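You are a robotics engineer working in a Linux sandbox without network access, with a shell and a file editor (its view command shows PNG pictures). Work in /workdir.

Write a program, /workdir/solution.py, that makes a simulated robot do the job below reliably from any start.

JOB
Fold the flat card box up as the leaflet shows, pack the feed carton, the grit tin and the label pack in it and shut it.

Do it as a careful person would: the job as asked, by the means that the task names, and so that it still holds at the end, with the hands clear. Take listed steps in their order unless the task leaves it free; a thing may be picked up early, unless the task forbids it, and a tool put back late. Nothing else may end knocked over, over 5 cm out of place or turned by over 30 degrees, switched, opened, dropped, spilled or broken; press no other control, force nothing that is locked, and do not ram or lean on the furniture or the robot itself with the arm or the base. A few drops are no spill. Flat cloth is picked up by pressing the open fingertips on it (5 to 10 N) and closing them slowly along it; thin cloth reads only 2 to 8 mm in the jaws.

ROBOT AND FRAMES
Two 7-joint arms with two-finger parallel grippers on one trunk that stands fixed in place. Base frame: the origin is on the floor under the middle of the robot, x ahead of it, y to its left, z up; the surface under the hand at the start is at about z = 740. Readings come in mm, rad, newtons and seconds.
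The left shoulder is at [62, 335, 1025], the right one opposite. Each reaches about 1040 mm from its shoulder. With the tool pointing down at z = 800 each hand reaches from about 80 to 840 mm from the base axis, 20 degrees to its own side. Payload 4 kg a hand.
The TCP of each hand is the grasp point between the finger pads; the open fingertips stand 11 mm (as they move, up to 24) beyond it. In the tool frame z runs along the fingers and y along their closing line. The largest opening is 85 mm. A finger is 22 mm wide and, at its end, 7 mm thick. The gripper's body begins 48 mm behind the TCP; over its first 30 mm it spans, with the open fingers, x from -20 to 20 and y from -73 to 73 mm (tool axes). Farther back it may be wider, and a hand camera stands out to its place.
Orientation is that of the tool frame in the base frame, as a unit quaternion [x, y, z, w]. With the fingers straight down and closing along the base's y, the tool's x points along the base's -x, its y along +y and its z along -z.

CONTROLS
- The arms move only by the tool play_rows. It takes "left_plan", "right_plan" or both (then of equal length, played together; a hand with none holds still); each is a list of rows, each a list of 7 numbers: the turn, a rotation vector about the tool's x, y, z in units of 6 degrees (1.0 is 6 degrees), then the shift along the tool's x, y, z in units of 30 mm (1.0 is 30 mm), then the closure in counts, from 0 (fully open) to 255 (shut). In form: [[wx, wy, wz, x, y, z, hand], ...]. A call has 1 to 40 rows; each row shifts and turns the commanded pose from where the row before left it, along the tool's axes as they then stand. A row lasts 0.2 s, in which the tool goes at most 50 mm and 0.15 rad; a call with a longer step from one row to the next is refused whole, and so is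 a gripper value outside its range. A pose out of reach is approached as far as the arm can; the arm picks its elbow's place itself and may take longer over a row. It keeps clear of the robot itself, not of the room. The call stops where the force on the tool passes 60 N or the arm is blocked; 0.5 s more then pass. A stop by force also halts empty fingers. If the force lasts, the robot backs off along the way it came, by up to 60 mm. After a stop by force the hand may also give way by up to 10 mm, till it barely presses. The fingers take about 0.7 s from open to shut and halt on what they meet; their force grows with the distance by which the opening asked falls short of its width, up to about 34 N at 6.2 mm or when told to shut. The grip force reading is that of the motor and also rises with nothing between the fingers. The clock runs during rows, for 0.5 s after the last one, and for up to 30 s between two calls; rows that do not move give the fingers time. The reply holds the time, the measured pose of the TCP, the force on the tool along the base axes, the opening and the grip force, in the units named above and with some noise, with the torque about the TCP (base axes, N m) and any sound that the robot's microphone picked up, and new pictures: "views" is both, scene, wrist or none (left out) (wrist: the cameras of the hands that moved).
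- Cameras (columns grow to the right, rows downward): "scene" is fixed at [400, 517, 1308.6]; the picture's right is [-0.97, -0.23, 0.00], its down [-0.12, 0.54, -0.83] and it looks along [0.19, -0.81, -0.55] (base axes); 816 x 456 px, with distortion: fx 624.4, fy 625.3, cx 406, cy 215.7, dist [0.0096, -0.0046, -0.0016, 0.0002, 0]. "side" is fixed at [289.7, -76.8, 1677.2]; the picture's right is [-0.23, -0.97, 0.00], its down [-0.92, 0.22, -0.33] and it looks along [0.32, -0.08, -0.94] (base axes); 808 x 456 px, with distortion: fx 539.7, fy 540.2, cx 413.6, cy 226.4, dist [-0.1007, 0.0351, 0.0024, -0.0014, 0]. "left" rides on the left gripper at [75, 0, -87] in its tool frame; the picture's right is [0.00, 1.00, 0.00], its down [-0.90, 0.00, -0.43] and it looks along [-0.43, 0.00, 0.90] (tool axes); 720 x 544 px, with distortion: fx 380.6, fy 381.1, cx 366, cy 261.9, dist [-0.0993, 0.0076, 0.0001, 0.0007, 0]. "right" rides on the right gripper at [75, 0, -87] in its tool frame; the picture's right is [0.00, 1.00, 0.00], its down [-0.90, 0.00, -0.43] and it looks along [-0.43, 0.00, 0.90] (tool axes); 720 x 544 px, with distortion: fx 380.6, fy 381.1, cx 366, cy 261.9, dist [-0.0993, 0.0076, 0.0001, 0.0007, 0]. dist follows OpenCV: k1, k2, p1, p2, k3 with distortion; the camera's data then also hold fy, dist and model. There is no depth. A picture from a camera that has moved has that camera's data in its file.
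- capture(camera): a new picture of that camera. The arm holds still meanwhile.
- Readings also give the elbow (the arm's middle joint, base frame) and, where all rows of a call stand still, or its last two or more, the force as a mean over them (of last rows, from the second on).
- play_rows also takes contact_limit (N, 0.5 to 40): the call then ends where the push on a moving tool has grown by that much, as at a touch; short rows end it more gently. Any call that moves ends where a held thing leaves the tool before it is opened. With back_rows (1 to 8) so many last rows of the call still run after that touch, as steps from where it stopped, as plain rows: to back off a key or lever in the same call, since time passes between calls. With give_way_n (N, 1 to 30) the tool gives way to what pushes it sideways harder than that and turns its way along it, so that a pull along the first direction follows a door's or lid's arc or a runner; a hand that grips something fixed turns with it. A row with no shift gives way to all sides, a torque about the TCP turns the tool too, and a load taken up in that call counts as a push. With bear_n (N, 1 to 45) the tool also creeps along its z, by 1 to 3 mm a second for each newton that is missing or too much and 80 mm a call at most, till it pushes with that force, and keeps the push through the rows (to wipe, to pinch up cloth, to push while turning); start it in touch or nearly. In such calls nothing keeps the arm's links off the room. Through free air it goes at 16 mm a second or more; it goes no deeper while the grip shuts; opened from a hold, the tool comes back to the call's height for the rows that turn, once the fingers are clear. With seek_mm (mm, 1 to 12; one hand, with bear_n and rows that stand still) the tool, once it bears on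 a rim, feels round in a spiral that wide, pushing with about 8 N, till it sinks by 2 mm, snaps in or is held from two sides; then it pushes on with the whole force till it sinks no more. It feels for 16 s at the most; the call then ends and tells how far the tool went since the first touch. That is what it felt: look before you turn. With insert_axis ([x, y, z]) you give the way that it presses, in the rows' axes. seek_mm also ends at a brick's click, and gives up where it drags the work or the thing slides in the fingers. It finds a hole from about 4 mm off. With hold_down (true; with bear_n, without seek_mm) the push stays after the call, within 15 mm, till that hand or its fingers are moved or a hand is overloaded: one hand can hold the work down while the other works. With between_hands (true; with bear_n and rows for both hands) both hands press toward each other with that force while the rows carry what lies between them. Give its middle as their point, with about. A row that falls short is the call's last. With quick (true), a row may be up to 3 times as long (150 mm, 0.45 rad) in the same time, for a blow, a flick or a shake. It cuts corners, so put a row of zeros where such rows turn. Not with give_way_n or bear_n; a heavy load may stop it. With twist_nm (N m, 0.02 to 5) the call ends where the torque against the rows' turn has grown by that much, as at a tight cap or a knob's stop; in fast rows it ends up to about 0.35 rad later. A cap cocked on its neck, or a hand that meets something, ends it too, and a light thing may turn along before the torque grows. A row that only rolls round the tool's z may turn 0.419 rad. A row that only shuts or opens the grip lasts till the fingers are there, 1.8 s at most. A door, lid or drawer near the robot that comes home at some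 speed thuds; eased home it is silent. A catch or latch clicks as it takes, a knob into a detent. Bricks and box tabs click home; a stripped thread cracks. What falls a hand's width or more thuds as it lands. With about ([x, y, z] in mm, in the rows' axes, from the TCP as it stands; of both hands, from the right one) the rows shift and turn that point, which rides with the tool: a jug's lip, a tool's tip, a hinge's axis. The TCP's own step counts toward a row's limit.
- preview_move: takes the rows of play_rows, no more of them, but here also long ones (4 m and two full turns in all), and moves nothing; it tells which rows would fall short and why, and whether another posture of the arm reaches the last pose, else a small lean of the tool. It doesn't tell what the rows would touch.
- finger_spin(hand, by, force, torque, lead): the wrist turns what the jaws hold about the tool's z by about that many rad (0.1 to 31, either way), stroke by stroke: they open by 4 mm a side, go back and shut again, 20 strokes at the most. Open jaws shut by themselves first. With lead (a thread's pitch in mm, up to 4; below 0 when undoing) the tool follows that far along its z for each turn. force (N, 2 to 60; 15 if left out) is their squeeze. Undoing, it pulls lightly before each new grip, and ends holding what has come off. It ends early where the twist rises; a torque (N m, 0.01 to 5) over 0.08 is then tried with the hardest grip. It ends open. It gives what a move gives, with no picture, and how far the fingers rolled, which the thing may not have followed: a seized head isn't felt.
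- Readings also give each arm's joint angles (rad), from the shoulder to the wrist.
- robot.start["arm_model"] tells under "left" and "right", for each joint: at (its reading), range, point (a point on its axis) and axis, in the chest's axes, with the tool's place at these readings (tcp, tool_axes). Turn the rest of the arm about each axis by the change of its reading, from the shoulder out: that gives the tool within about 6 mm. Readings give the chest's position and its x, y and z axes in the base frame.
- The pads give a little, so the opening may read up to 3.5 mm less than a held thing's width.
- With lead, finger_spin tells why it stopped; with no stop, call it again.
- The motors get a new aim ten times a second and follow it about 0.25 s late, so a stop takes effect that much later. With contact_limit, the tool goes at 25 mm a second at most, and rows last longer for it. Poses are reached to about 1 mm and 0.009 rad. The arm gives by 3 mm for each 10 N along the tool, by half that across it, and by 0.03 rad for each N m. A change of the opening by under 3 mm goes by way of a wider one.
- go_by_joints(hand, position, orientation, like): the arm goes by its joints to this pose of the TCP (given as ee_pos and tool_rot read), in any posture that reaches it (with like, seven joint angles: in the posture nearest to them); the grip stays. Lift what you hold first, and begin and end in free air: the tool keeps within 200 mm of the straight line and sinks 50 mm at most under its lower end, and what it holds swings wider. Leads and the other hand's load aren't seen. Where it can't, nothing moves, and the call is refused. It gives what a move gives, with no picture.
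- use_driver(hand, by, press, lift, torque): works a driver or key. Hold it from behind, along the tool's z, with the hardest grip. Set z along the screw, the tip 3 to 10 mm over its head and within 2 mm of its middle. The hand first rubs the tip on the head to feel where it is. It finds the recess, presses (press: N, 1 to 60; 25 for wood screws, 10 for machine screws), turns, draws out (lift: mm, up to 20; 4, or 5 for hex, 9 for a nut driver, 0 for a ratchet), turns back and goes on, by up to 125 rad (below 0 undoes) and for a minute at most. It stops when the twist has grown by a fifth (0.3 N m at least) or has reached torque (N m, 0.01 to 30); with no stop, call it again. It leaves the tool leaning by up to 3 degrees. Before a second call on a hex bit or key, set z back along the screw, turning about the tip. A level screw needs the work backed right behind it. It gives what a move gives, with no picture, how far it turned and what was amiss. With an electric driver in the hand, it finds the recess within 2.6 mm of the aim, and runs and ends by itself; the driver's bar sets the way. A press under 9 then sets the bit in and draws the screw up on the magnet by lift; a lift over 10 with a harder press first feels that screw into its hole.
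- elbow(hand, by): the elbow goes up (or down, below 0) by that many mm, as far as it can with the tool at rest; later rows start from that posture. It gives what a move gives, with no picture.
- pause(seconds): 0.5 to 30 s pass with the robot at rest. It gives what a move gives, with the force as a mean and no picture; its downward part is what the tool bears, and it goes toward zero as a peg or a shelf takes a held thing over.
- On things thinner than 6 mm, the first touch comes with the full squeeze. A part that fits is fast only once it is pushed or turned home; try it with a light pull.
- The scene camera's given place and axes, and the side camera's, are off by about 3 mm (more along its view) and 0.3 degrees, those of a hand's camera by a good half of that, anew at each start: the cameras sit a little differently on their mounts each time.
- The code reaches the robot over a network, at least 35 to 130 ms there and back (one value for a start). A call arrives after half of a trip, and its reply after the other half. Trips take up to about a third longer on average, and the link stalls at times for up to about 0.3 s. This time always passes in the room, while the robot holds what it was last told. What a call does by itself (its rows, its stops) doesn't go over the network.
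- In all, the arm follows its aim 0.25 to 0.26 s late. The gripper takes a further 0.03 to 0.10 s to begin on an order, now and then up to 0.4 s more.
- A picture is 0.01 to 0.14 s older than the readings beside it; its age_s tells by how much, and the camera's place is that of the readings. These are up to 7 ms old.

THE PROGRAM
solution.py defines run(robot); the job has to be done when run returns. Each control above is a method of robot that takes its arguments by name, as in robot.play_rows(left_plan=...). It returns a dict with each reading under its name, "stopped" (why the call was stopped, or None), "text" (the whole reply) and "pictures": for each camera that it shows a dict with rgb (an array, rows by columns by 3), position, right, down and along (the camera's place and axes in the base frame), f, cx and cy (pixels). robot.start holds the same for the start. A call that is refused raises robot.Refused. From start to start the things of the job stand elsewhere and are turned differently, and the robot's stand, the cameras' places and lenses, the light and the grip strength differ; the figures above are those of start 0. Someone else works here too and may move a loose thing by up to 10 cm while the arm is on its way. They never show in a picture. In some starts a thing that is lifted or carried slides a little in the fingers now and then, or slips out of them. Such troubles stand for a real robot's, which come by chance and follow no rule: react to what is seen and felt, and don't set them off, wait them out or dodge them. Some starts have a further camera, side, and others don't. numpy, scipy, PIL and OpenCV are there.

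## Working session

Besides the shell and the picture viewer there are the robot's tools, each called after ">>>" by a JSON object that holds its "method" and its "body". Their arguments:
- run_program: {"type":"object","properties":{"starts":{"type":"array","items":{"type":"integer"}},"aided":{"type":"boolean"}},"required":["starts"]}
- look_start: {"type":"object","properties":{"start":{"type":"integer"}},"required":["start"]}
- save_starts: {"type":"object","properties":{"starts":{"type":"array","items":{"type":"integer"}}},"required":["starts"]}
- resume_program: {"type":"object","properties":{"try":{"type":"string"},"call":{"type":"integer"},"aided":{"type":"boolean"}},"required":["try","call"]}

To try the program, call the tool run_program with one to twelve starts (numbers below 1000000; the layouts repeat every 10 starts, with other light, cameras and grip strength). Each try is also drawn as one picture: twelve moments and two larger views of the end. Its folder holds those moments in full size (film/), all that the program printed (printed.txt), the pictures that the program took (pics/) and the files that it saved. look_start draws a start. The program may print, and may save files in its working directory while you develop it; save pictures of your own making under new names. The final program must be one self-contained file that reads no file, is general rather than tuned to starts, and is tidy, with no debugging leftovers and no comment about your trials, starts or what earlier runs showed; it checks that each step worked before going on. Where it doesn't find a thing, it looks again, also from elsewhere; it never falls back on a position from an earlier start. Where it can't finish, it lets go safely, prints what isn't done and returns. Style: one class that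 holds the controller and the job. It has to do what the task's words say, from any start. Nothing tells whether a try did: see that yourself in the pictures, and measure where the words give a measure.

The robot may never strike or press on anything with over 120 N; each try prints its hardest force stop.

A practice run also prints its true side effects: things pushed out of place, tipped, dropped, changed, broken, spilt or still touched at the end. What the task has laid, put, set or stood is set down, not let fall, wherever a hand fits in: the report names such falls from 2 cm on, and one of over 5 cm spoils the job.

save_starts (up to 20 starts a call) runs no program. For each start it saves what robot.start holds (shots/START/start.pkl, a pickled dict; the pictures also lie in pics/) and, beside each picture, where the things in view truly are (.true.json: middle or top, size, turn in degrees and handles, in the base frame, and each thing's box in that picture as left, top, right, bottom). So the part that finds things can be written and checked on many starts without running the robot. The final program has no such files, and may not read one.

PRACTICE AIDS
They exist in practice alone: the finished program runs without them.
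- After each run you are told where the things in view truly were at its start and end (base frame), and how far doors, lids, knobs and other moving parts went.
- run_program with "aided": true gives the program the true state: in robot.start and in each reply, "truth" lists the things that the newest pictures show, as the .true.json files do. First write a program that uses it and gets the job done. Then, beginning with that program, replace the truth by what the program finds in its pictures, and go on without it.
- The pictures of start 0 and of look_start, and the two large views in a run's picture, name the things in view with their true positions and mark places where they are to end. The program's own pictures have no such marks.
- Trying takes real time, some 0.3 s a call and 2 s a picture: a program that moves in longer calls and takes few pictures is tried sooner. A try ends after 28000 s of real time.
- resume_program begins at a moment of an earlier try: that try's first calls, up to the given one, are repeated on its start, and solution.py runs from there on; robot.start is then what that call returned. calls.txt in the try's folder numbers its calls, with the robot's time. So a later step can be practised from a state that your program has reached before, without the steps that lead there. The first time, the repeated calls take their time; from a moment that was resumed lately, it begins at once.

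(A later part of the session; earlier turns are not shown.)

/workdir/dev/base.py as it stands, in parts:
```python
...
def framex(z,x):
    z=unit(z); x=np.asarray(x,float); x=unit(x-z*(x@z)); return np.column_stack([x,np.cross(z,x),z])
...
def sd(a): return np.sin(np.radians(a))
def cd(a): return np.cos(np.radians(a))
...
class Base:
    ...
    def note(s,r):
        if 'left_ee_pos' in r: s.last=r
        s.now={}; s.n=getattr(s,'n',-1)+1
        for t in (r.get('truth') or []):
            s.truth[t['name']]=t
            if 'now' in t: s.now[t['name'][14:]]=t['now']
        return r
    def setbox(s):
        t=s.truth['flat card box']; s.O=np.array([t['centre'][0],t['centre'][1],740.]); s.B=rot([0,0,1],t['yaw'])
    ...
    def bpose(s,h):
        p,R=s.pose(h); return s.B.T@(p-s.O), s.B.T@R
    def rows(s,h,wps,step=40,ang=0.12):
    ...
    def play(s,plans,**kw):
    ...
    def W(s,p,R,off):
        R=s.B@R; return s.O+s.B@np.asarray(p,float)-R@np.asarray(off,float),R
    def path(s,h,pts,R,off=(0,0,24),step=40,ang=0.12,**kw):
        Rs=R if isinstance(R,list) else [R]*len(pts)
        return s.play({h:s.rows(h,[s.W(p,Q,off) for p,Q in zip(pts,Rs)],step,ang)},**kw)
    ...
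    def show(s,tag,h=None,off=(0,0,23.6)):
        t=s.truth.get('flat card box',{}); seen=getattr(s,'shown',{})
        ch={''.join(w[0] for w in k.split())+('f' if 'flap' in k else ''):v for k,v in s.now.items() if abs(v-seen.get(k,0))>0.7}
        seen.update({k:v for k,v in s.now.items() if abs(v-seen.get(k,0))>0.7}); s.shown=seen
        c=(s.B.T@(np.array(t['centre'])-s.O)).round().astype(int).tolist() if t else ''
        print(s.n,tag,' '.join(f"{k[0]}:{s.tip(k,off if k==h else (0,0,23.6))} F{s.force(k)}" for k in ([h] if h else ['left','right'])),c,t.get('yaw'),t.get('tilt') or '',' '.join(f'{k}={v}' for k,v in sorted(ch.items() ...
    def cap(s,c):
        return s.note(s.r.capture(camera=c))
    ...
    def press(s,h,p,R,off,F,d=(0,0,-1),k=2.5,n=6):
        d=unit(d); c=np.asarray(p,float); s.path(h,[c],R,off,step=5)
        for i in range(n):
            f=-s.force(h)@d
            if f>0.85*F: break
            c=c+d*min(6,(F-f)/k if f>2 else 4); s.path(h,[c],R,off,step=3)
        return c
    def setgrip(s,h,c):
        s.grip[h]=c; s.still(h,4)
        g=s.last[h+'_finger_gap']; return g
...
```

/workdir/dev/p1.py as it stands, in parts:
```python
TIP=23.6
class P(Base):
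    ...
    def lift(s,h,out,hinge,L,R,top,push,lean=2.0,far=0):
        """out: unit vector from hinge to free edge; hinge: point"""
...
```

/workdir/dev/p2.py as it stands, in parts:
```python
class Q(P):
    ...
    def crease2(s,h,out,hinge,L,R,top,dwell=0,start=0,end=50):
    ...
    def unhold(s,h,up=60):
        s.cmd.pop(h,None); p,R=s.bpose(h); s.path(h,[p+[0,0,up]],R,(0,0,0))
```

View /workdir/pics/leaf.png

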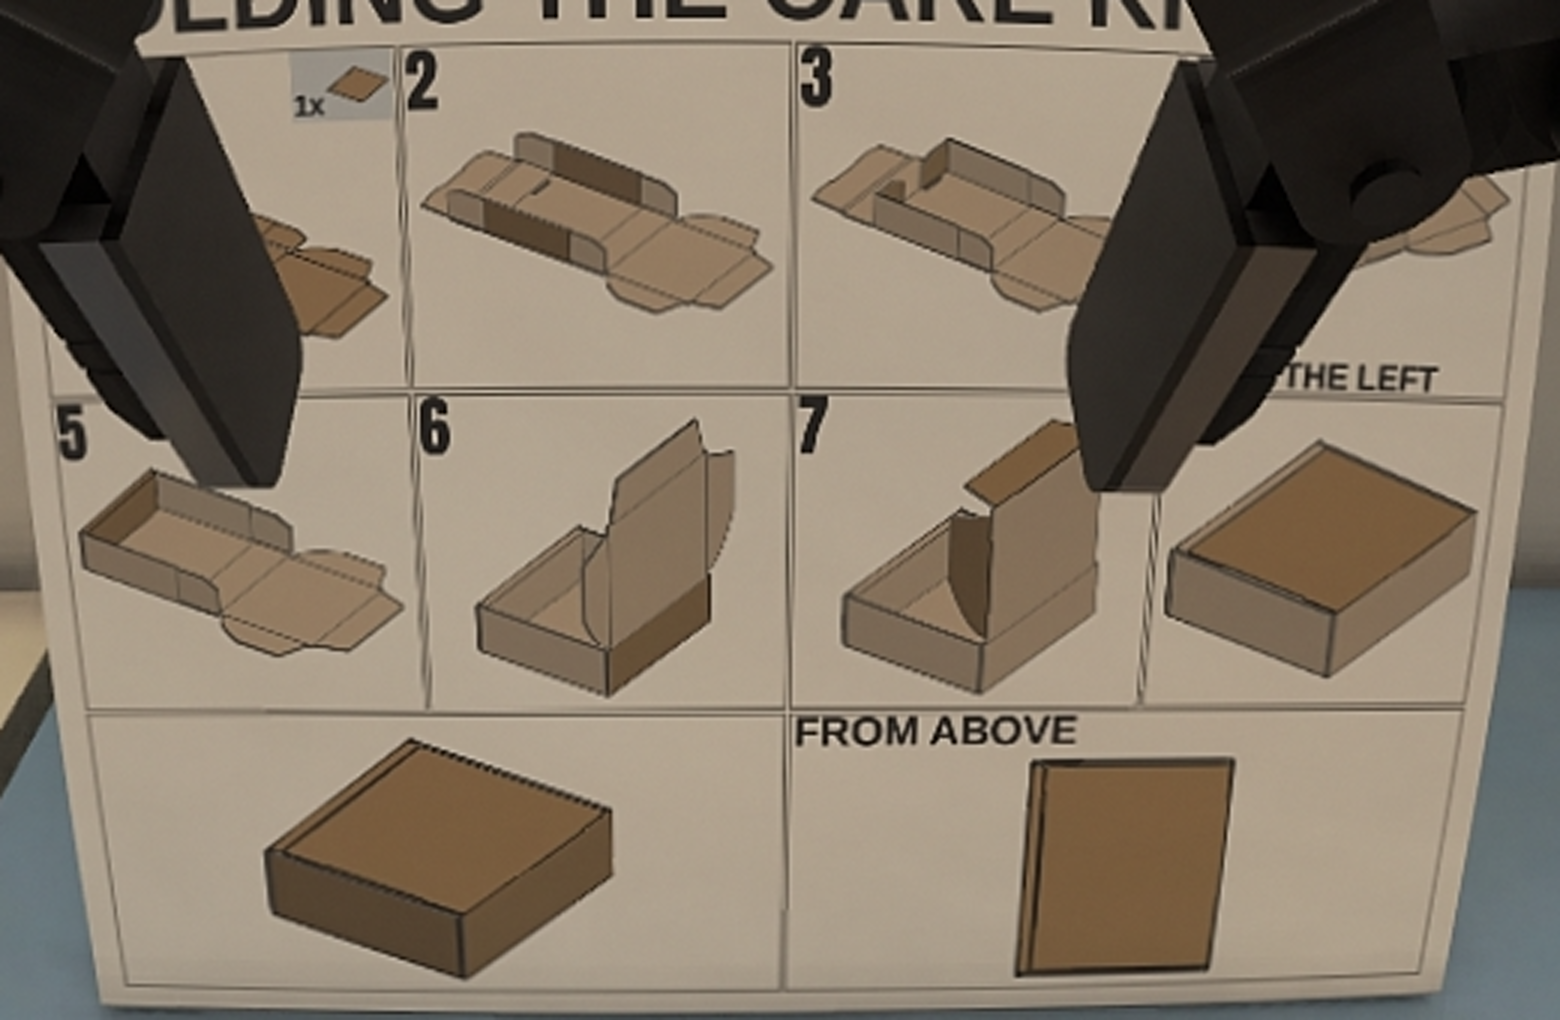

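```bash
cd /workdir; ls runs | tail -5; ls runs/041_start1 runs/041_start1/pics; cat runs/041_start1/printed.txt | tail -40; cat dev/vis.py dev/mont.py tab.py; cat dev/e21.py
```

```text
037_start1
038_start1
039_start1
040_start1
041_start1
runs/041_start1:
calls.txt
film
film.png
pics
printed.txt
solution.py

runs/041_start1/pics:
254_side.json
254_side.png
293_side.json
293_side.png
1  l:[ -9.8 316.   69.2] F[1.1 0.  0.2] r:[  0.5 154.8   3.1] F[-11.4  -6.7  48. ] [0, 0, 2] 8.0  iw=94.3 lbe=93.3 ls=89.2 rbe=93.7 rlw=96.2 rs=91.3 wt=84.8
4 down l:[-122.5  211.2    1.5] F[-3.2 -0.   8.7] [0, 1, 2] 8.0  
5 push l:[-118.1  211.7    1. ] F[-14.4  -1.8  12.4] [0, 1, 2] 8.0  
6 lifted l:[-103.6  213.2   29.3] F[-13.9   3.4   6.4] [1, 1, 2] 8.0  llw=44.1
7 off l:[-122.8  210.7   30.1] F[ 0.7 -0.3  0.4] [1, 1, 2] 8.0  llw=17.6
10 over l:[-45.9 210.4  11.3] F[-1.4 -1.   2.8] [1, 0, 2] 8.0  llw=164.8
11 rest l:[-110.2  211.    66.5] F[-0.3  0.2  0.1] [1, 0, 2] 8.0  llw=95.6
17 down l:[  1.2 301.    1.1] F[-0.6  1.6  3.5] [0, 0, 2] 8.0  
19 push l:[  2.1 294.8   0.4] F[-1.9 14.7  6.1] [0, 0, 2] 8.0  
20 lifted l:[  1.9 280.6  31.9] F[-1.3 11.7  8.4] [0, 0, 2] 8.0  lff=49.7
21 off l:[  0.3 301.8  31.4] F[ 0.8 -0.  -0.8] [0, 0, 2] 8.0  lff=20.8
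24 over l:[  1.5 223.7   6.8] F[-2.1  5.4 12.2] [0, 0, 2] 8.0  lff=172.0
25 rest l:[  2.1 291.   66.8] F[-0.1  0.6  0.9] [0, 0, 2] 8.0  lff=103.6
29 hold r:[-7.6 11.   2.9] F[-13.6  -5.6  43.7] [0, 0, 1] 8.0  fw=89.4
31 down l:[  2.3 263.    0.6] F[-1.3  1.9  5.5] [0, 0, 1] 8.0  
33 push l:[  2.6 254.6   0.3] F[0.3 5.4 3.9] [0, 0, 1] 8.0  
34 lifted l:[  1.  211.5 113. ] F[ 0.5  0.7 -0.3] [1, 0, 1] 8.0  bw=21.7 l=23.1
35 a60 l:[  0.  165.7 144.5] F[0.9 0.8 0.2] [1, 0, 1] 8.0  bw=23.3 l=44.9
36 a75 l:[  1.5 122.4 162.3] F[ 0.2 -0.   0.7] [2, 0, 1] 7.0  bw=4.4
37  l:[  1.4 133.4 162.3] F[ 0.2 -0.   0.7] r:[-5.4 11.3  2.9] F[-10.1  -3.4  41.5] [2, 0, 1] 7.0  
import cv2,json,numpy as np
def load(f):
    c=json.load(open(f.replace('.png','.json'))); c['rgb']=cv2.imread(f)[:,:,::-1].copy(); return c
def project(c,P):
    P=np.asarray(P,float); d=P-np.array(c['position'])
    z=d@np.array(c['along']); x=d@np.array(c['right'])/z; y=d@np.array(c['down'])/z
    k1,k2,p1,p2,k3=c['dist']; r2=x*x+y*y; g=1+k1*r2+k2*r2*r2+k3*r2**3
    return np.stack([c['f']*(x*g+2*p1*x*y+p2*(r2+2*x*x))+c['cx'], c['fy']*(y*g+p1*(r2+2*y*y)+2*p2*x*y)+c['cy']],-1)
def rect(c,o,ex,ey,xr,yr,s):
    u=np.arange(xr[0],xr[1],1/s); v=np.arange(yr[0],yr[1],1/s); U,V=np.meshgrid(u,v)
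    P=np.array(o)+U[...,None]*np.array(ex)+V[...,None]*np.array(ey)
    m=project(c,P).astype(np.float32)
    return cv2.remap(c['rgb'],m[...,0],m[...,1],cv2.INTER_CUBIC)
import sys,cv2,numpy as np
# usage: mont.py out cols scale files...
out=sys.argv[1]; cols=int(sys.argv[2]); sc=float(sys.argv[3]); fs=sys.argv[4:]
ims=[]
for f in fs:
    crop=None
    if ':' in f: f,c=f.split(':'); crop=[int(x) for x in c.split(',')]
    im=cv2.imread(f)
    if crop: im=im[crop[1]:crop[3],crop[0]:crop[2]]
    im=cv2.resize(im,None,fx=sc,fy=sc,interpolation=cv2.INTER_CUBIC if sc>1 else cv2.INTER_AREA)
    cv2.putText(im,f.split('/')[-1],(5,15),0,0.5,(0,255,255),1); ims.append(im)
H=max(i.shape[0] for i in ims); W=max(i.shape[1] for i in ims)
ims=[cv2.copyMakeBorder(i,0,H-i.shape[0],0,W-i.shape[1],cv2.BORDER_CONSTANT) for i in ims]
while len(ims)%cols: ims.append(np.zeros_like(ims[0]))
cv2.imwrite(out,np.vstack([np.hstack(ims[i:i+cols]) for i in range(0,len(ims),cols)]))
import json,pickle,glob
import numpy as np
def truth(i):
    T={}
    for f in glob.glob(f'shots/{i}/pics/*.true.json'):
        for t in json.load(open(f))['things']: T[t['name']]=t
    return T
if __name__=='__main__':
  for i in range(20):
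    T=truth(i); s=pickle.load(open(f'shots/{i}/start.pkl','rb'))
    b=T['flat card box']
    print(i,b['centre'],b['size'],b['yaw'],'|',[(n[:4],T[n]['centre'],T[n]['yaw'],T[n]['size']) for n in ('feed carton','grit tin','label pack') if n in T], s['left_ee_pos'],s['right_ee_pos'],s['chest position'],s['chest axes'][0])
  names=set()
  for i in range(20): names|=set(truth(i))
  print(names)
  for i in range(10):
    T=truth(i); b=T['flat card box']; c=np.array(b['centre']); a=np.radians(b['yaw']); R=np.array([[np.cos(a),-np.sin(a),0],[np.sin(a),np.cos(a),0],[0,0,1]])
    if i in (0,2,3,4):
      print('start',i)
      for n,t in sorted(T.items()):
        if 'pivot' in t: print('  ',n, 'c',np.round((np.array(t['centre'])-c)@R,0),'piv',np.round((np.array(t['pivot'])-c)@R,0),'ax',np.round(np.array(t['axis'])@R,1),t['now'],t['shut_open'])
def run(robot):
    b=P(robot); b.setbox()
    b.setgrip('right',255); b.setgrip('left',255)
    RL=framex([0,-sd(45),-cd(45)],[1,0,0])
    b.joints('left',[0,45,120],RL)
    b.hold('left',[0,45,4],RL,38)
    R=framex([0,sd(10),-cd(10)],[1,0,0])
    b.joints('right',[-150,0,100],R)
    b.setbox()
    b.side('right',-1,R)
    b.path('right',[[-100,-60,90],[150,-60,90]],R); b.setbox()
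    b.side('right',1,R); b.setbox()
    b.ear('right',1,-1,R,sig=70,top=128,lean=15)
    b.ear('right',-1,-1,R,sig=70,top=128,lean=15)
    R=framex([0,0,-1],[0,-1,0])
    b.path('right',[[0,-150,90],[0,-185,40]],R); b.setbox()
    b.lift('right',[0,-1,0],[0,-123.5,1.5],50,R,55,15,lean=1.5); b.setbox()
    b.crease('right',[0,-1,0],[0,-126,3],47,R,145)
    b.lift('right',[0,-1,0],[0,-71.5,1.5],57,R,40,14,lean=1.5); b.setbox()
```

View /workdir/start0/pics/000_side.png

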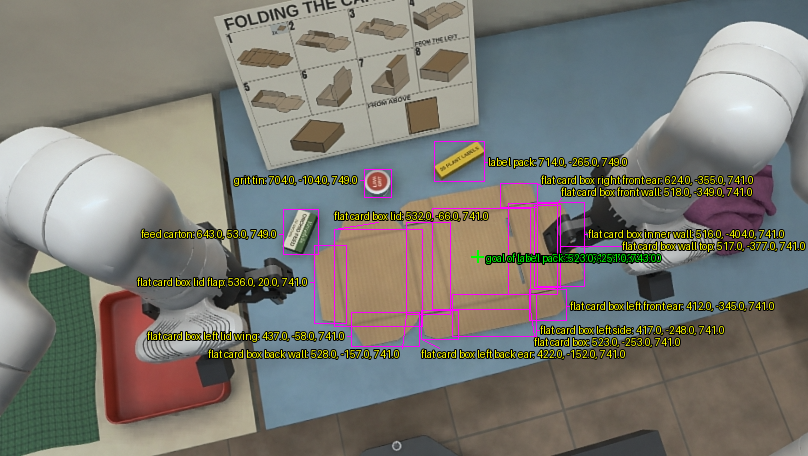

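```bash
cd /workdir; cat > dev/e33.py <<'E'
def run(robot):
    b=Q(robot); b.cap('side'); b.setbox(); f='right'; l='left'; b.show('')
    RW=framex([0,-sd(10),-cd(10)],[1,0,0]); sx=-1
    b.path(l,[[-60,300,90],[140*sx,260,80]],RW); b.setbox()
    b.lift(l,[sx,0,0],[77*sx,210,1.5],41,RW,55,15); b.setbox()
    b.crease2(l,[sx,0,0],[77*sx,210,1.5],41,RW,165,3)
    b.path(l,[[100*sx,290,90]],RW)
    RF=framex([0,0,-1],[0,1,0])
    b.path(l,[[0,300,70]],RF); b.setbox()
    b.lift(l,[0,1,0],[0,253.5,1.5],41,RF,55,15); b.setbox()
    b.crease2(l,[0,1,0],[0,253.5,1.5],41,RF,100,0)
    b.unhold(f,100)
    R45=framex([0,sd(45),-cd(45)],[1,0,0])
    b.path(f,[[0,-66,100]],R45); b.setbox()
    b.path(f,[[0,-66,62]],R45); b.press(f,[0,-66,58],R45,(0,0,TIP),12); b.show('hold',f); b.setbox()
    RL=framex([0,-sd(45),-cd(45)],[1,0,0])
    b.path(l,[[0,310,60],[0,300,12]],RL); b.show('start',l)
    pol=lambda R,a:[0,71.5+R*cd(a),1.5+R*sd(a)]
    for R,a in ((200,3),(188,7),(178,15),(165,25),(130,42),(90,52),(68,60),(64,75),(64,88)):
        b.path(l,[pol(R,a)],RL,step=12); b.show(f'{R},{a}',l)
    b.cap('side'); b.cap('scene')
    lid=lambda r,a:[0,71.5-r*sd(a)+7*cd(a),50.5+r*cd(a)+7*sd(a)]
    for r,a in ((20,0),(30,15),(40,30),(50,45)):
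        b.path(l,[lid(r,a)],RL,step=12); b.show(f'lid {r},{a}',l)
    b.cap('side'); b.cap('scene'); b.show('')
E
cat dev/base.py dev/p1.py dev/p2.py dev/e33.py > solution.py
```

```text
(no output)
```

>>> {"method": "resume_program", "body": {"try": "039_start1", "call": 206, "aided": true}}

```text
start 1: the program ran to its end; ended at 506 s after 45 calls; force stops 1, the hardest at 64 N; side effects: none; picture: runs/042_start1/film.png
truly, at the start (base frame, mm): flat card box middle [533.0, -49.0, 741.0], turned 9.0 degrees; feed carton middle [764.0, 108.0, 749.0], turned 61.0 degrees; flat card box inside top [533.0, -47.0, 743.0], turned 9.0 degrees; grit tin middle [709.0, 216.0, 749.0], turned 13.0 degrees; label pack middle [724.0, -26.0, 749.0], turned -91.0 degrees; flat card box front wall middle [549.0, -144.0, 741.0], turned to -0.0 degrees (shut 90.0, open 0.0); flat card box wall top middle [553.0, -171.0, 741.0], turned to -0.0 degrees (shut 90.0, open 0.0); flat card box inner wall middle [557.0, -199.0, 741.0], turned to 0.0 degrees (shut 90.0, open 0.0); flat card box left front ear middle [444.0, -162.0, 741.0], turned to -0.0 degrees (shut 90.0, open 0.0); flat card box left side middle [428.0, -66.0, 741.0], turned to -0.0 degrees (shut 90.0, open 0.0); flat card box right front ear middle [653.0, -128.0, 741.0], turned to -0.0 degrees (shut 90.0, open 0.0); flat card box right side middle [638.0, -32.0, 741.0], turned to -0.0 degrees (shut 90.0, open 0.0); flat card box back wall middle [518.0, 46.0, 741.0], turned to -0.0 degrees (shut 90.0, open 0.0); flat card box left back ear middle [413.0, 29.0, 741.0], turned to 0.0 degrees (shut 90.0, open 0.0); flat card box lid flap middle [490.0, 221.0, 741.0], turned to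 0.0 degrees (shut 90.0, open 0.0); flat card box right back ear middle [623.0, 63.0, 741.0], turned to 0.0 degrees (shut 90.0, open 0.0)
truly, at the end (base frame, mm): flat card box middle [575.0, -268.0, 742.0], turned 11.0 degrees; feed carton middle [764.0, 108.0, 749.0], turned 61.0 degrees; flat card box inside top [574.0, -266.0, 743.0], turned 11.0 degrees; grit tin middle [709.0, 216.0, 749.0], turned 13.0 degrees; label pack middle [724.0, -26.0, 749.0], turned -91.0 degrees; flat card box lid flap middle [524.0, -17.0, 796.0], turned to 51.1 degrees (shut 90.0, open 0.0); flat card box back wall middle [556.0, -174.0, 742.0], turned to -0.9 degrees (shut 90.0, open 0.0); flat card box left back ear middle [508.0, -214.0, 767.0], turned to 92.9 degrees (shut 90.0, open 0.0); flat card box right back ear middle [614.0, -192.0, 766.0], turned to 93.3 degrees (shut 90.0, open 0.0); flat card box lid middle [538.0, -87.0, 760.0], turned to 16.4 degrees (shut 90.0, open 0.0); flat card box left lid wing middle [465.0, -104.0, 778.0], turned to 95.6 degrees (shut 90.0, open 0.0); flat card box right lid wing middle [612.0, -74.0, 778.0], turned to 96.1 degrees (shut 90.0, open 0.0); flat card box left side middle [494.0, -284.0, 766.0], turned to 89.1 degrees (shut 90.0, open 0.0); flat card box right side middle [654.0, -252.0, 766.0], turned to 91.1 degrees (shut 90.0, open 0.0); flat card box wall top middle [588.0, -336.0, 791.0], turned to 84.2 degrees (shut 90.0, open 0.0); flat card box inner wall middle [587.0, -332.0, 767.0], turned to 94.9 degrees (shut 90.0, open 0.0)
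truly, parts that move: flat card box front wall turns from 90 (shut) to 0 (open) degrees: -0 at the start, -0 to 90.5 on the way, 89.4 at the end; flat card box wall top turns from 90 (shut) to 0 (open) degrees: -0 at the start, -0 to 84.8 on the way, 84.2 at the end; flat card box inner wall turns from 90 (shut) to 0 (open) degrees: 0 at the start, 0 to 94.9 on the way, 94.9 at the end; flat card box left front ear turns from 90 (shut) to 0 (open) degrees: -0 at the start, -0 to -0 on the way, -0 at the end; flat card box left side turns from 90 (shut) to 0 (open) degrees: -0 at the start, -0 to 89.2 on the way, 89.1 at the end; flat card box right front ear turns from 90 (shut) to 0 (open) degrees: -0 at the start, -0 to -0 on the way, -0 at the end; flat card box right side turns from 90 (shut) to 0 (open) degrees: -0 at the start, -0 to 91.3 on the way, 91.1 at the end; flat card box back wall turns from 90 (shut) to 0 (open) degrees: -0 at the start, -0.9 to -0 on the way, -0.9 at the end
6 lifted l:[-104.7  212.9   27.9] F[-13.3   2.8   7. ] [1, 1, 2] 8.0  llw=41.1
7 off l:[-123.1  209.6   29.7] F[-0.3  0.2  0.2] [1, 1, 2] 8.0  llw=15.8
10 over l:[-45.7 209.5  11. ] F[-2.4 -0.8  2.8] [0, 0, 2] 8.0  llw=165.1
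11 rest l:[-110.6  210.    66.8] F[-0.3  0.2  0.1] [1, 0, 2] 8.0  llw=95.7
16 down l:[  0.8 301.7   0.9] F[0.3 1.6 4.2] [0, 1, 2] 8.0  
18 push l:[  1.8 294.8   0.9] F[ 0.6 16.5  4.1] [0, 1, 2] 8.0  
19 lifted l:[  1.7 279.7  32.6] F[-2.5 14.2 12.6] [0, 0, 2] 8.0  lff=51.2
20 off l:[  0.6 301.9  30.4] F[-0.3 -0.4  0.9] [0, 0, 2] 8.0  lff=21.7
22 over l:[  1.2 252.2  32.2] F[-0.2  3.8  0.6] [0, 0, 2] 8.0  lff=95.5
23 rest l:[  0.4 289.5  65.5] F[ 0.6 -0.3 -0.3] [0, 0, 2] 8.0  lff=49.0
27 hold r:[ -5.8 -68.7  53.2] F[-5.1 -0.4 33.6] [0, 0, 2] 8.0  fw=89.6
28 start l:[  0.5 301.1   9.5] F[-0.2  0.7  0.1] [1, 0, 2] 8.0  
29 200,3 l:[  1.4 272.9  10. ] F[-0.3 -0.1 -0.6] [1, 0, 2] 8.0 1 l=0.8
30 188,7 l:[  1.4 261.7  22.3] F[1.5 2.6 0.1] [1, 0, 2] 8.0 1 l=4.1 lff=61.7
31 178,15 l:[  1.8 250.   46.8] F[-1.6  9.8  1.8] [1, 0, 1] 8.0  l=13.3 lff=80.1
32 165,25 l:[  3.8 233.   74.1] F[-1.5 17.7 10.2] [2, -1, 1] 7.0  fw=90.5 l=32.5 lff=83.6
   ! stops so far: 1, the hardest at 64 N
   ! stopped in row 5 (left hand): the force on the tool passed its limit at 64 N (the readings are from after the stop); the commanded pose is now the measured one
33 130,42 l:[  7.9 192.9 107. ] F[-1.3  5.4  4. ] [4, -13, 1] 7.0  l=51.3 lff=66.0
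   ! stops so far: 1, the hardest at 64 N
34 90,52 l:[ -0.9 125.8  71. ] F[0.4 0.4 1.3] [9, -139, 1] 11.0  fw=89.4 l=18.2 lff=52.2
   ! stops so far: 1, the hardest at 64 N
35 68,60 l:[  0.8 105.1  59.7] F[ 0.   0.9 -0.1] [9, -166, 2] 11.0  bw=-0.9 l=14.5 lff=51.1
   ! stops so far: 1, the hardest at 64 N
36 64,75 l:[ 0.5 87.4 62.8] F[-0.2  0.7  0.1] [9, -182, 2] 11.0  l=15.5
   ! stops so far: 1, the hardest at 64 N
37 64,88 l:[ 0.6 73.4 64.9] F[ 0.2 -0.5  0.1] [9, -195, 2] 11.0  l=16.4
   ! stops so far: 1, the hardest at 64 N
40 lid 20,0 l:[ 0.1 78.2 70. ] F[-0.4 -0.7 -0.6] [9, -195, 2] 11.0  
   ! stops so far: 1, the hardest at 64 N
41 lid 30,15 l:[ 1.3 69.2 80.4] F[-0.8  0.2 -0.1] [9, -195, 2] 11.0  
   ! stops so far: 1, the hardest at 64 N
42 lid 40,30 l:[ 1.4 56.4 87.6] F[-0.1  0.3  0.3] [9, -195, 2] 11.0  
   ! stops so far: 1, the hardest at 64 N
43 lid 50,45 l:[ 0.8 39.5 88.7] F[-0.2  0.  -1.2] [9, -195, 2] 11.0  
45  l:[ 0.8 39.5 88.7] F[-0.2  0.  -1.2] r:[ -2.4 -78.6  52.2] F[-0.8 -0.6 -0.4] [9, -195, 2] 11.0
```

```bash
cd /workdir; ls runs/042_start1/film runs/042_start1/pics; tail -20 runs/042_start1/calls.txt | cut -c1-150
```

```text
runs/042_start1/film:
00_423s.png
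01_447s.png
02_447s.png
03_473s.png
04_473s.png
05_498s.png
06_498s.png
07_502s.png
08_502s.png
09_506s.png
10_506s.png
11_506s.png

runs/042_start1/pics:
254_side.json
254_side.png
294_side.json
294_side.png
295_scene.json
295_scene.png
300_side.json
300_side.png
301_scene.json
301_scene.png
232 485.0 s play_rows
233 485.8 s play_rows
234 489.8 s play_rows
235 490.9 s play_rows
236 491.9 s play_rows
237 493.1 s play_rows
238 494.2 s play_rows
239 496.0 s play_rows
240 498.0 s play_rows
241 499.9 s play_rows
242 500.9 s play_rows
243 501.9 s play_rows
244 501.9 s capture
245 502.0 s capture
246 503.0 s play_rows
247 503.9 s play_rows
248 504.9 s play_rows
249 505.9 s play_rows
250 506.0 s capture
251 506.1 s capture
```

View /workdir/runs/042_start1/film.png

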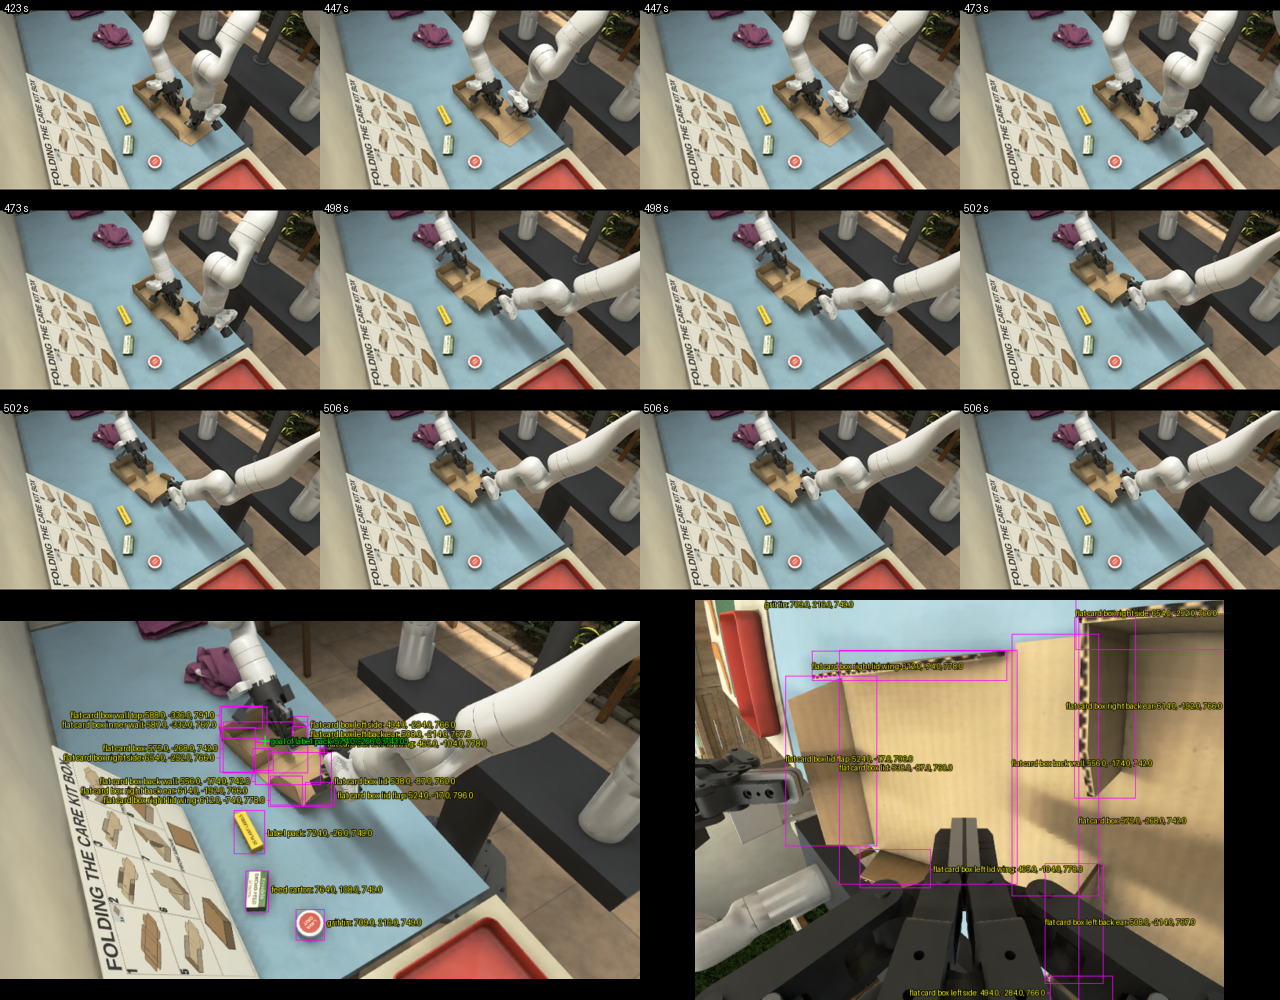

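```bash
cd /workdir; cat > dev/p3.py <<'E'
def d2(a): return np.array([0,cd(a),sd(a)])
def chain(bw,l,r,f=None,rf=0):
    p=np.array([0,71.5,1.5])+49*d2(bw)
    if f is None: return p+r*d2(bw+l), d2(bw+l-90)
    return p+133*d2(bw+l)+rf*d2(bw+l+f), d2(bw+l+f-90)
class S(Q):
    def touch(s,p,n,R,away=0):
        d=-R.T@n; off=np.array([11*np.tanh(d[0]*4),7*np.tanh(d[1]*4),TIP])
        return s.W(p+n*(1.5+away),R,off)
    def both(s,**w):
        n=max(len(v) for v in w.values()); plans={h:[] for h in w}
        for i in range(n):
            rr={h:s.rows(h,[v[min(i,len(v)-1)]],10) for h,v in w.items()}; m=max(len(v) for v in rr.values())
            for h in w: plans[h]+=rr[h]+[[0.]*6+[s.grip[h]]]*(m-len(rr[h]))
        return s.play(plans)
    def raise_lid(s,l,f0=50):
        def pose(bw,f,r,pull=0):
            p,n=chain(bw,0,0,f,r); return s.W(p+d2(bw)*pull,framex(-d2(bw+f),[1,0,0]),(0,0,23))
        s.grip[l]=(85.5-30)/0.335
        s.play({l:s.rows(l,[pose(0,f0,90),pose(0,f0,50),pose(0,f0,19)],25)}); s.show('around',l)
        s.setgrip(l,255); s.show(f'grip {s.last[l+"_finger_gap"]}',l)
        for seg in ((5,10,20,30),(40,50,60),(70,80,88)):
            s.play({l:s.rows(l,[pose(a,f0-a*0.4,19,1) for a in seg],20)}); s.show(f'bw{seg[-1]}',l)
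        s.note(s.r.pause(seconds=10))
        s.play({l:s.rows(l,[pose(a,f0-a*0.4+(88-a)*0.2,19) for a in (80,70,60,50)],20)}); s.show('back',l)
        s.setgrip(l,(85.5-30)/0.335); s.show('open',l)
        s.play({l:s.rows(l,[pose(50,f0-12,90)],20)}); s.show('off',l)
E
cat > dev/e34.py <<'E'
def run(robot):
    b=S(robot); b.cap('side'); b.setbox(); f='right'; l='left'; b.show('')
    RW=framex([0,-sd(10),-cd(10)],[1,0,0]); sx=-1
    b.path(l,[[-60,300,90],[140*sx,260,80]],RW); b.setbox()
    b.lift(l,[sx,0,0],[77*sx,210,1.5],41,RW,55,15); b.setbox()
    b.crease2(l,[sx,0,0],[77*sx,210,1.5],41,RW,165,3)
    b.path(l,[[100*sx,290,90]],RW)
    RF=framex([0,0,-1],[0,1,0])
    b.path(l,[[0,300,70]],RF); b.setbox()
    b.lift(l,[0,1,0],[0,253.5,1.5],41,RF,55,15); b.setbox()
    b.crease2(l,[0,1,0],[0,253.5,1.5],41,RF,103,0)
    b.unhold(f,100)
    R30=framex([0,sd(25),-cd(25)],[1,0,0])
    b.path(f,[[0,15,110]],R30); b.setbox(); b.path(f,[[0,15,12]],R30); b.press(f,[0,15,7],R30,(0,0,TIP),15); b.show('hold',f); b.setbox()
    b.raise_lid(l)
    b.cap('side'); b.cap('scene')
    b.unhold(f,100)
    R60=framex([0,sd(60),-cd(60)],[1,0,0])
    b.path(f,[[0,-95,100]],R60); b.setbox()
    b.play({f:b.rows(f,[b.touch(np.array([0,-71.5,42]),d2(180),R60,a) for a in (15,0.5)],25)}); b.show('brace',f)
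    RL=lambda t:framex([0,-sd(t),-cd(t)],[1,0,0])
    lid=lambda bw,a,t,away=0:b.touch(*chain(bw,a,105),RL(t),away)
    b.path(l,[[0,260,210],[0,260,130]],RL(62)); b.play({l:b.rows(l,[lid(48,0,62,15)],20)}); b.show('behind',l)
    for seg in (((55,0,62),(65,3,62),(75,10,60)),((82,20,55),(86,32,50)),((88,45,45),(88,55,45),(88,62,45)),((88,68,45),)):
        b.play({l:b.rows(l,[lid(*q) for q in seg],15)}); b.show(f'{seg[-1]}')
    b.cap('side'); b.cap('scene'); b.cap('right')
E
cat dev/base.py dev/p1.py dev/p2.py dev/p3.py dev/e34.py > solution.py
```

```text
(no output)
```

>>> {"method": "resume_program", "body": {"try": "039_start1", "call": 206, "aided": true}}

```text
start 1: the program ran to its end; ended at 530 s after 49 calls; force stops 0; side effects: kit box front is still touched; kit box lid is still touched; picture: runs/043_start1/film.png
truly, at the start (base frame, mm): flat card box middle [533.0, -49.0, 741.0], turned 9.0 degrees; feed carton middle [764.0, 108.0, 749.0], turned 61.0 degrees; flat card box inside top [533.0, -47.0, 743.0], turned 9.0 degrees; grit tin middle [709.0, 216.0, 749.0], turned 13.0 degrees; label pack middle [724.0, -26.0, 749.0], turned -91.0 degrees; flat card box front wall middle [549.0, -144.0, 741.0], turned to -0.0 degrees (shut 90.0, open 0.0); flat card box wall top middle [553.0, -171.0, 741.0], turned to -0.0 degrees (shut 90.0, open 0.0); flat card box inner wall middle [557.0, -199.0, 741.0], turned to 0.0 degrees (shut 90.0, open 0.0); flat card box left front ear middle [444.0, -162.0, 741.0], turned to -0.0 degrees (shut 90.0, open 0.0); flat card box left side middle [428.0, -66.0, 741.0], turned to -0.0 degrees (shut 90.0, open 0.0); flat card box right front ear middle [653.0, -128.0, 741.0],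 turned to -0.0 degrees (shut 90.0, open 0.0); flat card box right side middle [638.0, -32.0, 741.0], turned to -0.0 degrees (shut 90.0, open 0.0); flat card box back wall middle [518.0, 46.0, 741.0], turned to -0.0 degrees (shut 90.0, open 0.0); flat card box left back ear middle [413.0, 29.0, 741.0], turned to 0.0 degrees (shut 90.0, open 0.0); flat card box lid flap middle [490.0, 221.0, 741.0], turned to 0.0 degrees (shut 90.0, open 0.0); flat card box right back ear middle [623.0, 63.0, 741.0], turned to 0.0 degrees (shut 90.0, open 0.0)
truly, at the end (base frame, mm): flat card box middle [541.0, -84.0, 741.0], turned 7.0 degrees; feed carton middle [764.0, 108.0, 749.0], turned 61.0 degrees; grit tin middle [709.0, 216.0, 749.0], turned 13.0 degrees; label pack middle [724.0, -26.0, 749.0], turned -91.0 degrees; flat card box front wall middle [550.0, -155.0, 766.0], turned to 89.4 degrees (shut 90.0, open 0.0); flat card box inner wall middle [549.0, -148.0, 767.0], turned to 94.3 degrees (shut 90.0, open 0.0); flat card box wall top middle [549.0, -152.0, 791.0], turned to 84.8 degrees (shut 90.0, open 0.0); flat card box lid middle [540.0, -74.0, 817.0], turned to 65.9 degrees (shut 90.0, open 0.0); flat card box lid flap middle [550.0, -154.0, 839.0], turned to 36.6 degrees (shut 90.0, open 0.0); flat card box right lid wing middle [616.0, -75.0, 801.0], turned to 96.1 degrees (shut 90.0, open 0.0); flat card box left lid wing middle [467.0, -93.0, 801.0], turned to 95.3 degrees (shut 90.0, open 0.0); flat card box back wall middle [533.0, -13.0, 766.0], turned to 90.6 degrees (shut 90.0, open 0.0); flat card box right side middle [622.0, -74.0, 766.0], turned to 91.1 degrees (shut 90.0, open 0.0); flat card box left side middle [460.0, -94.0, 766.0], turned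 to 89.1 degrees (shut 90.0, open 0.0); flat card box right back ear middle [586.0, -11.0, 765.0], turned to 93.4 degrees (shut 90.0, open 0.0); flat card box left back ear middle [479.0, -24.0, 766.0], turned to 93.1 degrees (shut 90.0, open 0.0)
truly, parts that move: flat card box front wall turns from 90 (shut) to 0 (open) degrees: -0 at the start, -0 to 90.4 on the way, 89.4 at the end; flat card box wall top turns from 90 (shut) to 0 (open) degrees: -0 at the start, -0 to 85.1 on the way, 84.8 at the end; flat card box inner wall turns from 90 (shut) to 0 (open) degrees: 0 at the start, 0 to 94.5 on the way, 94.3 at the end; flat card box left front ear turns from 90 (shut) to 0 (open) degrees: -0 at the start, -0 to -0 on the way, -0 at the end; flat card box left side turns from 90 (shut) to 0 (open) degrees: -0 at the start, -0 to 89.2 on the way, 89.1 at the end; flat card box right front ear turns from 90 (shut) to 0 (open) degrees: -0 at the start, -0 to -0 on the way, -0 at the end; flat card box right side turns from 90 (shut) to 0 (open) degrees: -0 at the start, -0 to 91.3 on the way, 91.1 at the end; flat card box back wall turns from 90 (shut) to 0 (open) degrees: -0 at the start, -0.2 to 90.6 on the way, 90.6 at the end
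1  l:[ -9.8 316.   69.2] F[1.1 0.  0.2] r:[  0.5 154.8   3.1] F[-11.4  -6.7  48. ] [0, 0, 2] 8.0  iw=94.3 lbe=93.3 ls=89.2 rbe=93.7 rlw=96.2 rs=91.3 wt=84.8
4 down l:[-122.6  210.9    1.5] F[-2.1  1.3 11.4] [0, 0, 2] 8.0  
5 push l:[-118.2  211.1    1. ] F[-13.8  -1.7  12.7] [0, 1, 2] 8.0  
6 lifted l:[-104.7  212.7   28.1] F[-12.8   2.4   6.6] [1, 1, 2] 8.0  llw=41.5
7 off l:[-123.1  210.3   30. ] F[-0.4  0.3  0.2] [1, 1, 2] 8.0  llw=16.0
10 over l:[-45.9 209.9  11.3] F[-2.2 -0.3  3.5] [1, 0, 2] 8.0  llw=164.6
11 rest l:[-110.6  210.2   66.8] F[-0.1 -0.4  0.6] [1, 0, 2] 8.0  llw=95.4
15 down l:[  0.9 301.3   1.1] F[-1.6  0.7  3.5] [0, 0, 2] 8.0  
17 push l:[  1.2 294.9   0.9] F[-1.9 16.5  5.3] [0, 0, 2] 8.0  
18 lifted l:[  1.2 280.2  32.3] F[-2.4 13.7 10.7] [0, 0, 2] 8.0  lff=50.0
19 off l:[  0.8 301.7  30.8] F[ 0.2 -0.2  0.2] [0, 0, 2] 8.0  lff=21.0
21 over l:[  1.4 250.   32.6] F[0.2 2.8 1. ] [0, 0, 2] 8.0  lff=99.5
22 rest l:[ -0.7 291.   66.1] F[ 0.4 -0.1 -0.4] [0, 0, 2] 8.0  lff=51.3
26 hold r:[-7.  13.3  3.3] F[-9.5 -1.7 41.4] [1, 0, 1] 8.0  fw=89.5
27 around l:[ -0.  265.9  14.8] F[-0.6 -0.1 -0.5] [0, 0, 1] 8.0  
28 grip 2.6 l:[ -0.  265.2  15.4] F[ 0.2 -2.1  0.9] [0, 0, 1] 8.0  lff=49.6
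29 bw30 l:[  0.3 236.5 108.8] F[ 2.  -5.8 -4.7] [0, 0, 1] 8.0  bw=23.7 l=8.2 lff=35.8
30 bw60 l:[ -0.4 165.6 176.6] F[ 1.7 -3.4 -5.9] [0, 0, 1] 8.0  bw=54.5 l=6.6 lff=24.9
31 bw88 l:[ -0.4  75.2 201.7] F[-3.2  0.8 -3.3] [0, 0, 1] 8.0  bw=82.9 lff=14.1
33 back l:[  1.9 188.7 160.3] F[ 4.8 -2.1 -3.6] [2, 0, 1] 7.0  bw=49.0 l=1.7 lff=36.8
34 open l:[  1.9 189.1 160.2] F[-0.6  0.2 -0.1] [2, 0, 1] 7.0  bw=45.1
35 off l:[  1.3 192.5 229.3] F[ 0.  -0.7 -0.1] [2, 0, 1] 7.0  bw=39.9 l=0.4
40 brace r:[ -3.8 -79.4  12. ] F[ 0.1 -0.   0. ] [0, 0, 1] 7.0  
42 behind l:[  2.8 195.9 104. ] F[-0.4 10.4 10. ] [1, -10, 1] 7.0  bw=44.8 fw=90.4 l=1.1
43 (75, 10, 60) l:[ -0.2 100.8 147.8] F[-0.4  1.   0.8] r:[ -3.3 -80.1  12.3] F[-0.1 -0.8  0.6] [1, -4, 7] 7.0 5 bw=74.3 fw=89.4 l=4.6
44 (86, 32, 50) l:[  1.3  31.5 140.7] F[-1.1  0.2  0.6] r:[ -3.3 -80.4  12.4] F[-0.5 -0.9  0.3] [1, -3, 11] 7.0 8 bw=90.6 l=18.1
45 (88, 62, 45) l:[  1.  -19.1 108.4] F[-0.3  0.8  0.6] r:[ -3.3 -79.9  12.5] F[ 0.2 -0.9  0.5] [1, -3, 11] 7.0 8 l=61.8
46 (88, 68, 45) l:[  1.5 -24.7  99.4] F[-0.6  0.5  1.5] r:[ -3.3 -80.3  12.2] F[-0.3 -0.6  0. ] [0, -5, 1] 7.0  l=65.9
```

```bash
cd /workdir; cat >> dev/p3.py <<'E'
    def unhold(s,h,up=60):
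        s.cmd.pop(h,None); p,R=s.bpose(h); s.path(h,[p+[0,0,up+15]],R,(0,0,0)); s.cmd.pop(h,None)
E
python - <<'E'
s=open('/workdir/dev/p3.py').read().replace('f0-a*0.4','f0-a*0.25').replace('f0-12','f0-5')
open('/workdir/dev/p3.py','w').write(s)
s=open('/workdir/dev/e34.py').read()
s=s.replace("b.path(l,[[0,260,210],[0,260,130]],RL(62)); b.play({l:b.rows(l,[lid(48,0,62,15)],20)})","b.path(l,[[0,270,210],[0,270,100]],RL(66)); b.play({l:b.rows(l,[lid(41,0,66,8)],20)})").replace("((55,0,62),(65,3,62)","((48,0,66),(55,0,65),(65,3,62)")
s=s.replace("RF,103,0)","RF,110,0)").replace("b.raise_lid(l)","b.raise_lid(l,55)")
s+='''    b.path(f,[[0,-112,48],[0,-112,95]],R60); b.setbox(); b.show('up',f)
    R50=framex([0,sd(50),-cd(50)],[1,0,0])
    fl=lambda a,t,r,away=0:b.touch(*chain(90,a,0,t,r),R50,away)
    b.play({f:b.rows(f,[fl(66,45,36,8)],15)}); b.show('near',f)
    for seg in (((55,35),(65,34)),((75,33),(85,32)),((95,31),(103,30))):
        b.play({f:b.rows(f,[fl(66,*q) for q in seg],8)}); b.show(f'{seg[-1]}')
    b.cap('right')
    for a,t in ((70,101),(73,99),(76,96)):
        b.both(left=[lid(90,a,45)],right=[fl(a,t,29-(a-66)*0.9)]); b.show(f'{a}')
    b.cap('right')
    b.path(f,[[0,-85,64]],R50); b.show('out')
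    for a in (80,84,87,90,91.5):
        b.play({l:b.rows(l,[lid(90,a,45)],8)}); b.show(f'{a}',l)
    b.path(l,[[0,-30,120]],RL(45)); b.show('off',l)
    b.note(robot.pause(seconds=20)); b.show('later',l)
    b.cap('side'); b.cap('scene'); b.cap('left')
'''
open('/workdir/dev/e35.py','w').write(s)
E
cat dev/base.py dev/p1.py dev/p2.py dev/p3.py dev/e35.py > solution.py
```

```text
(no output)
```

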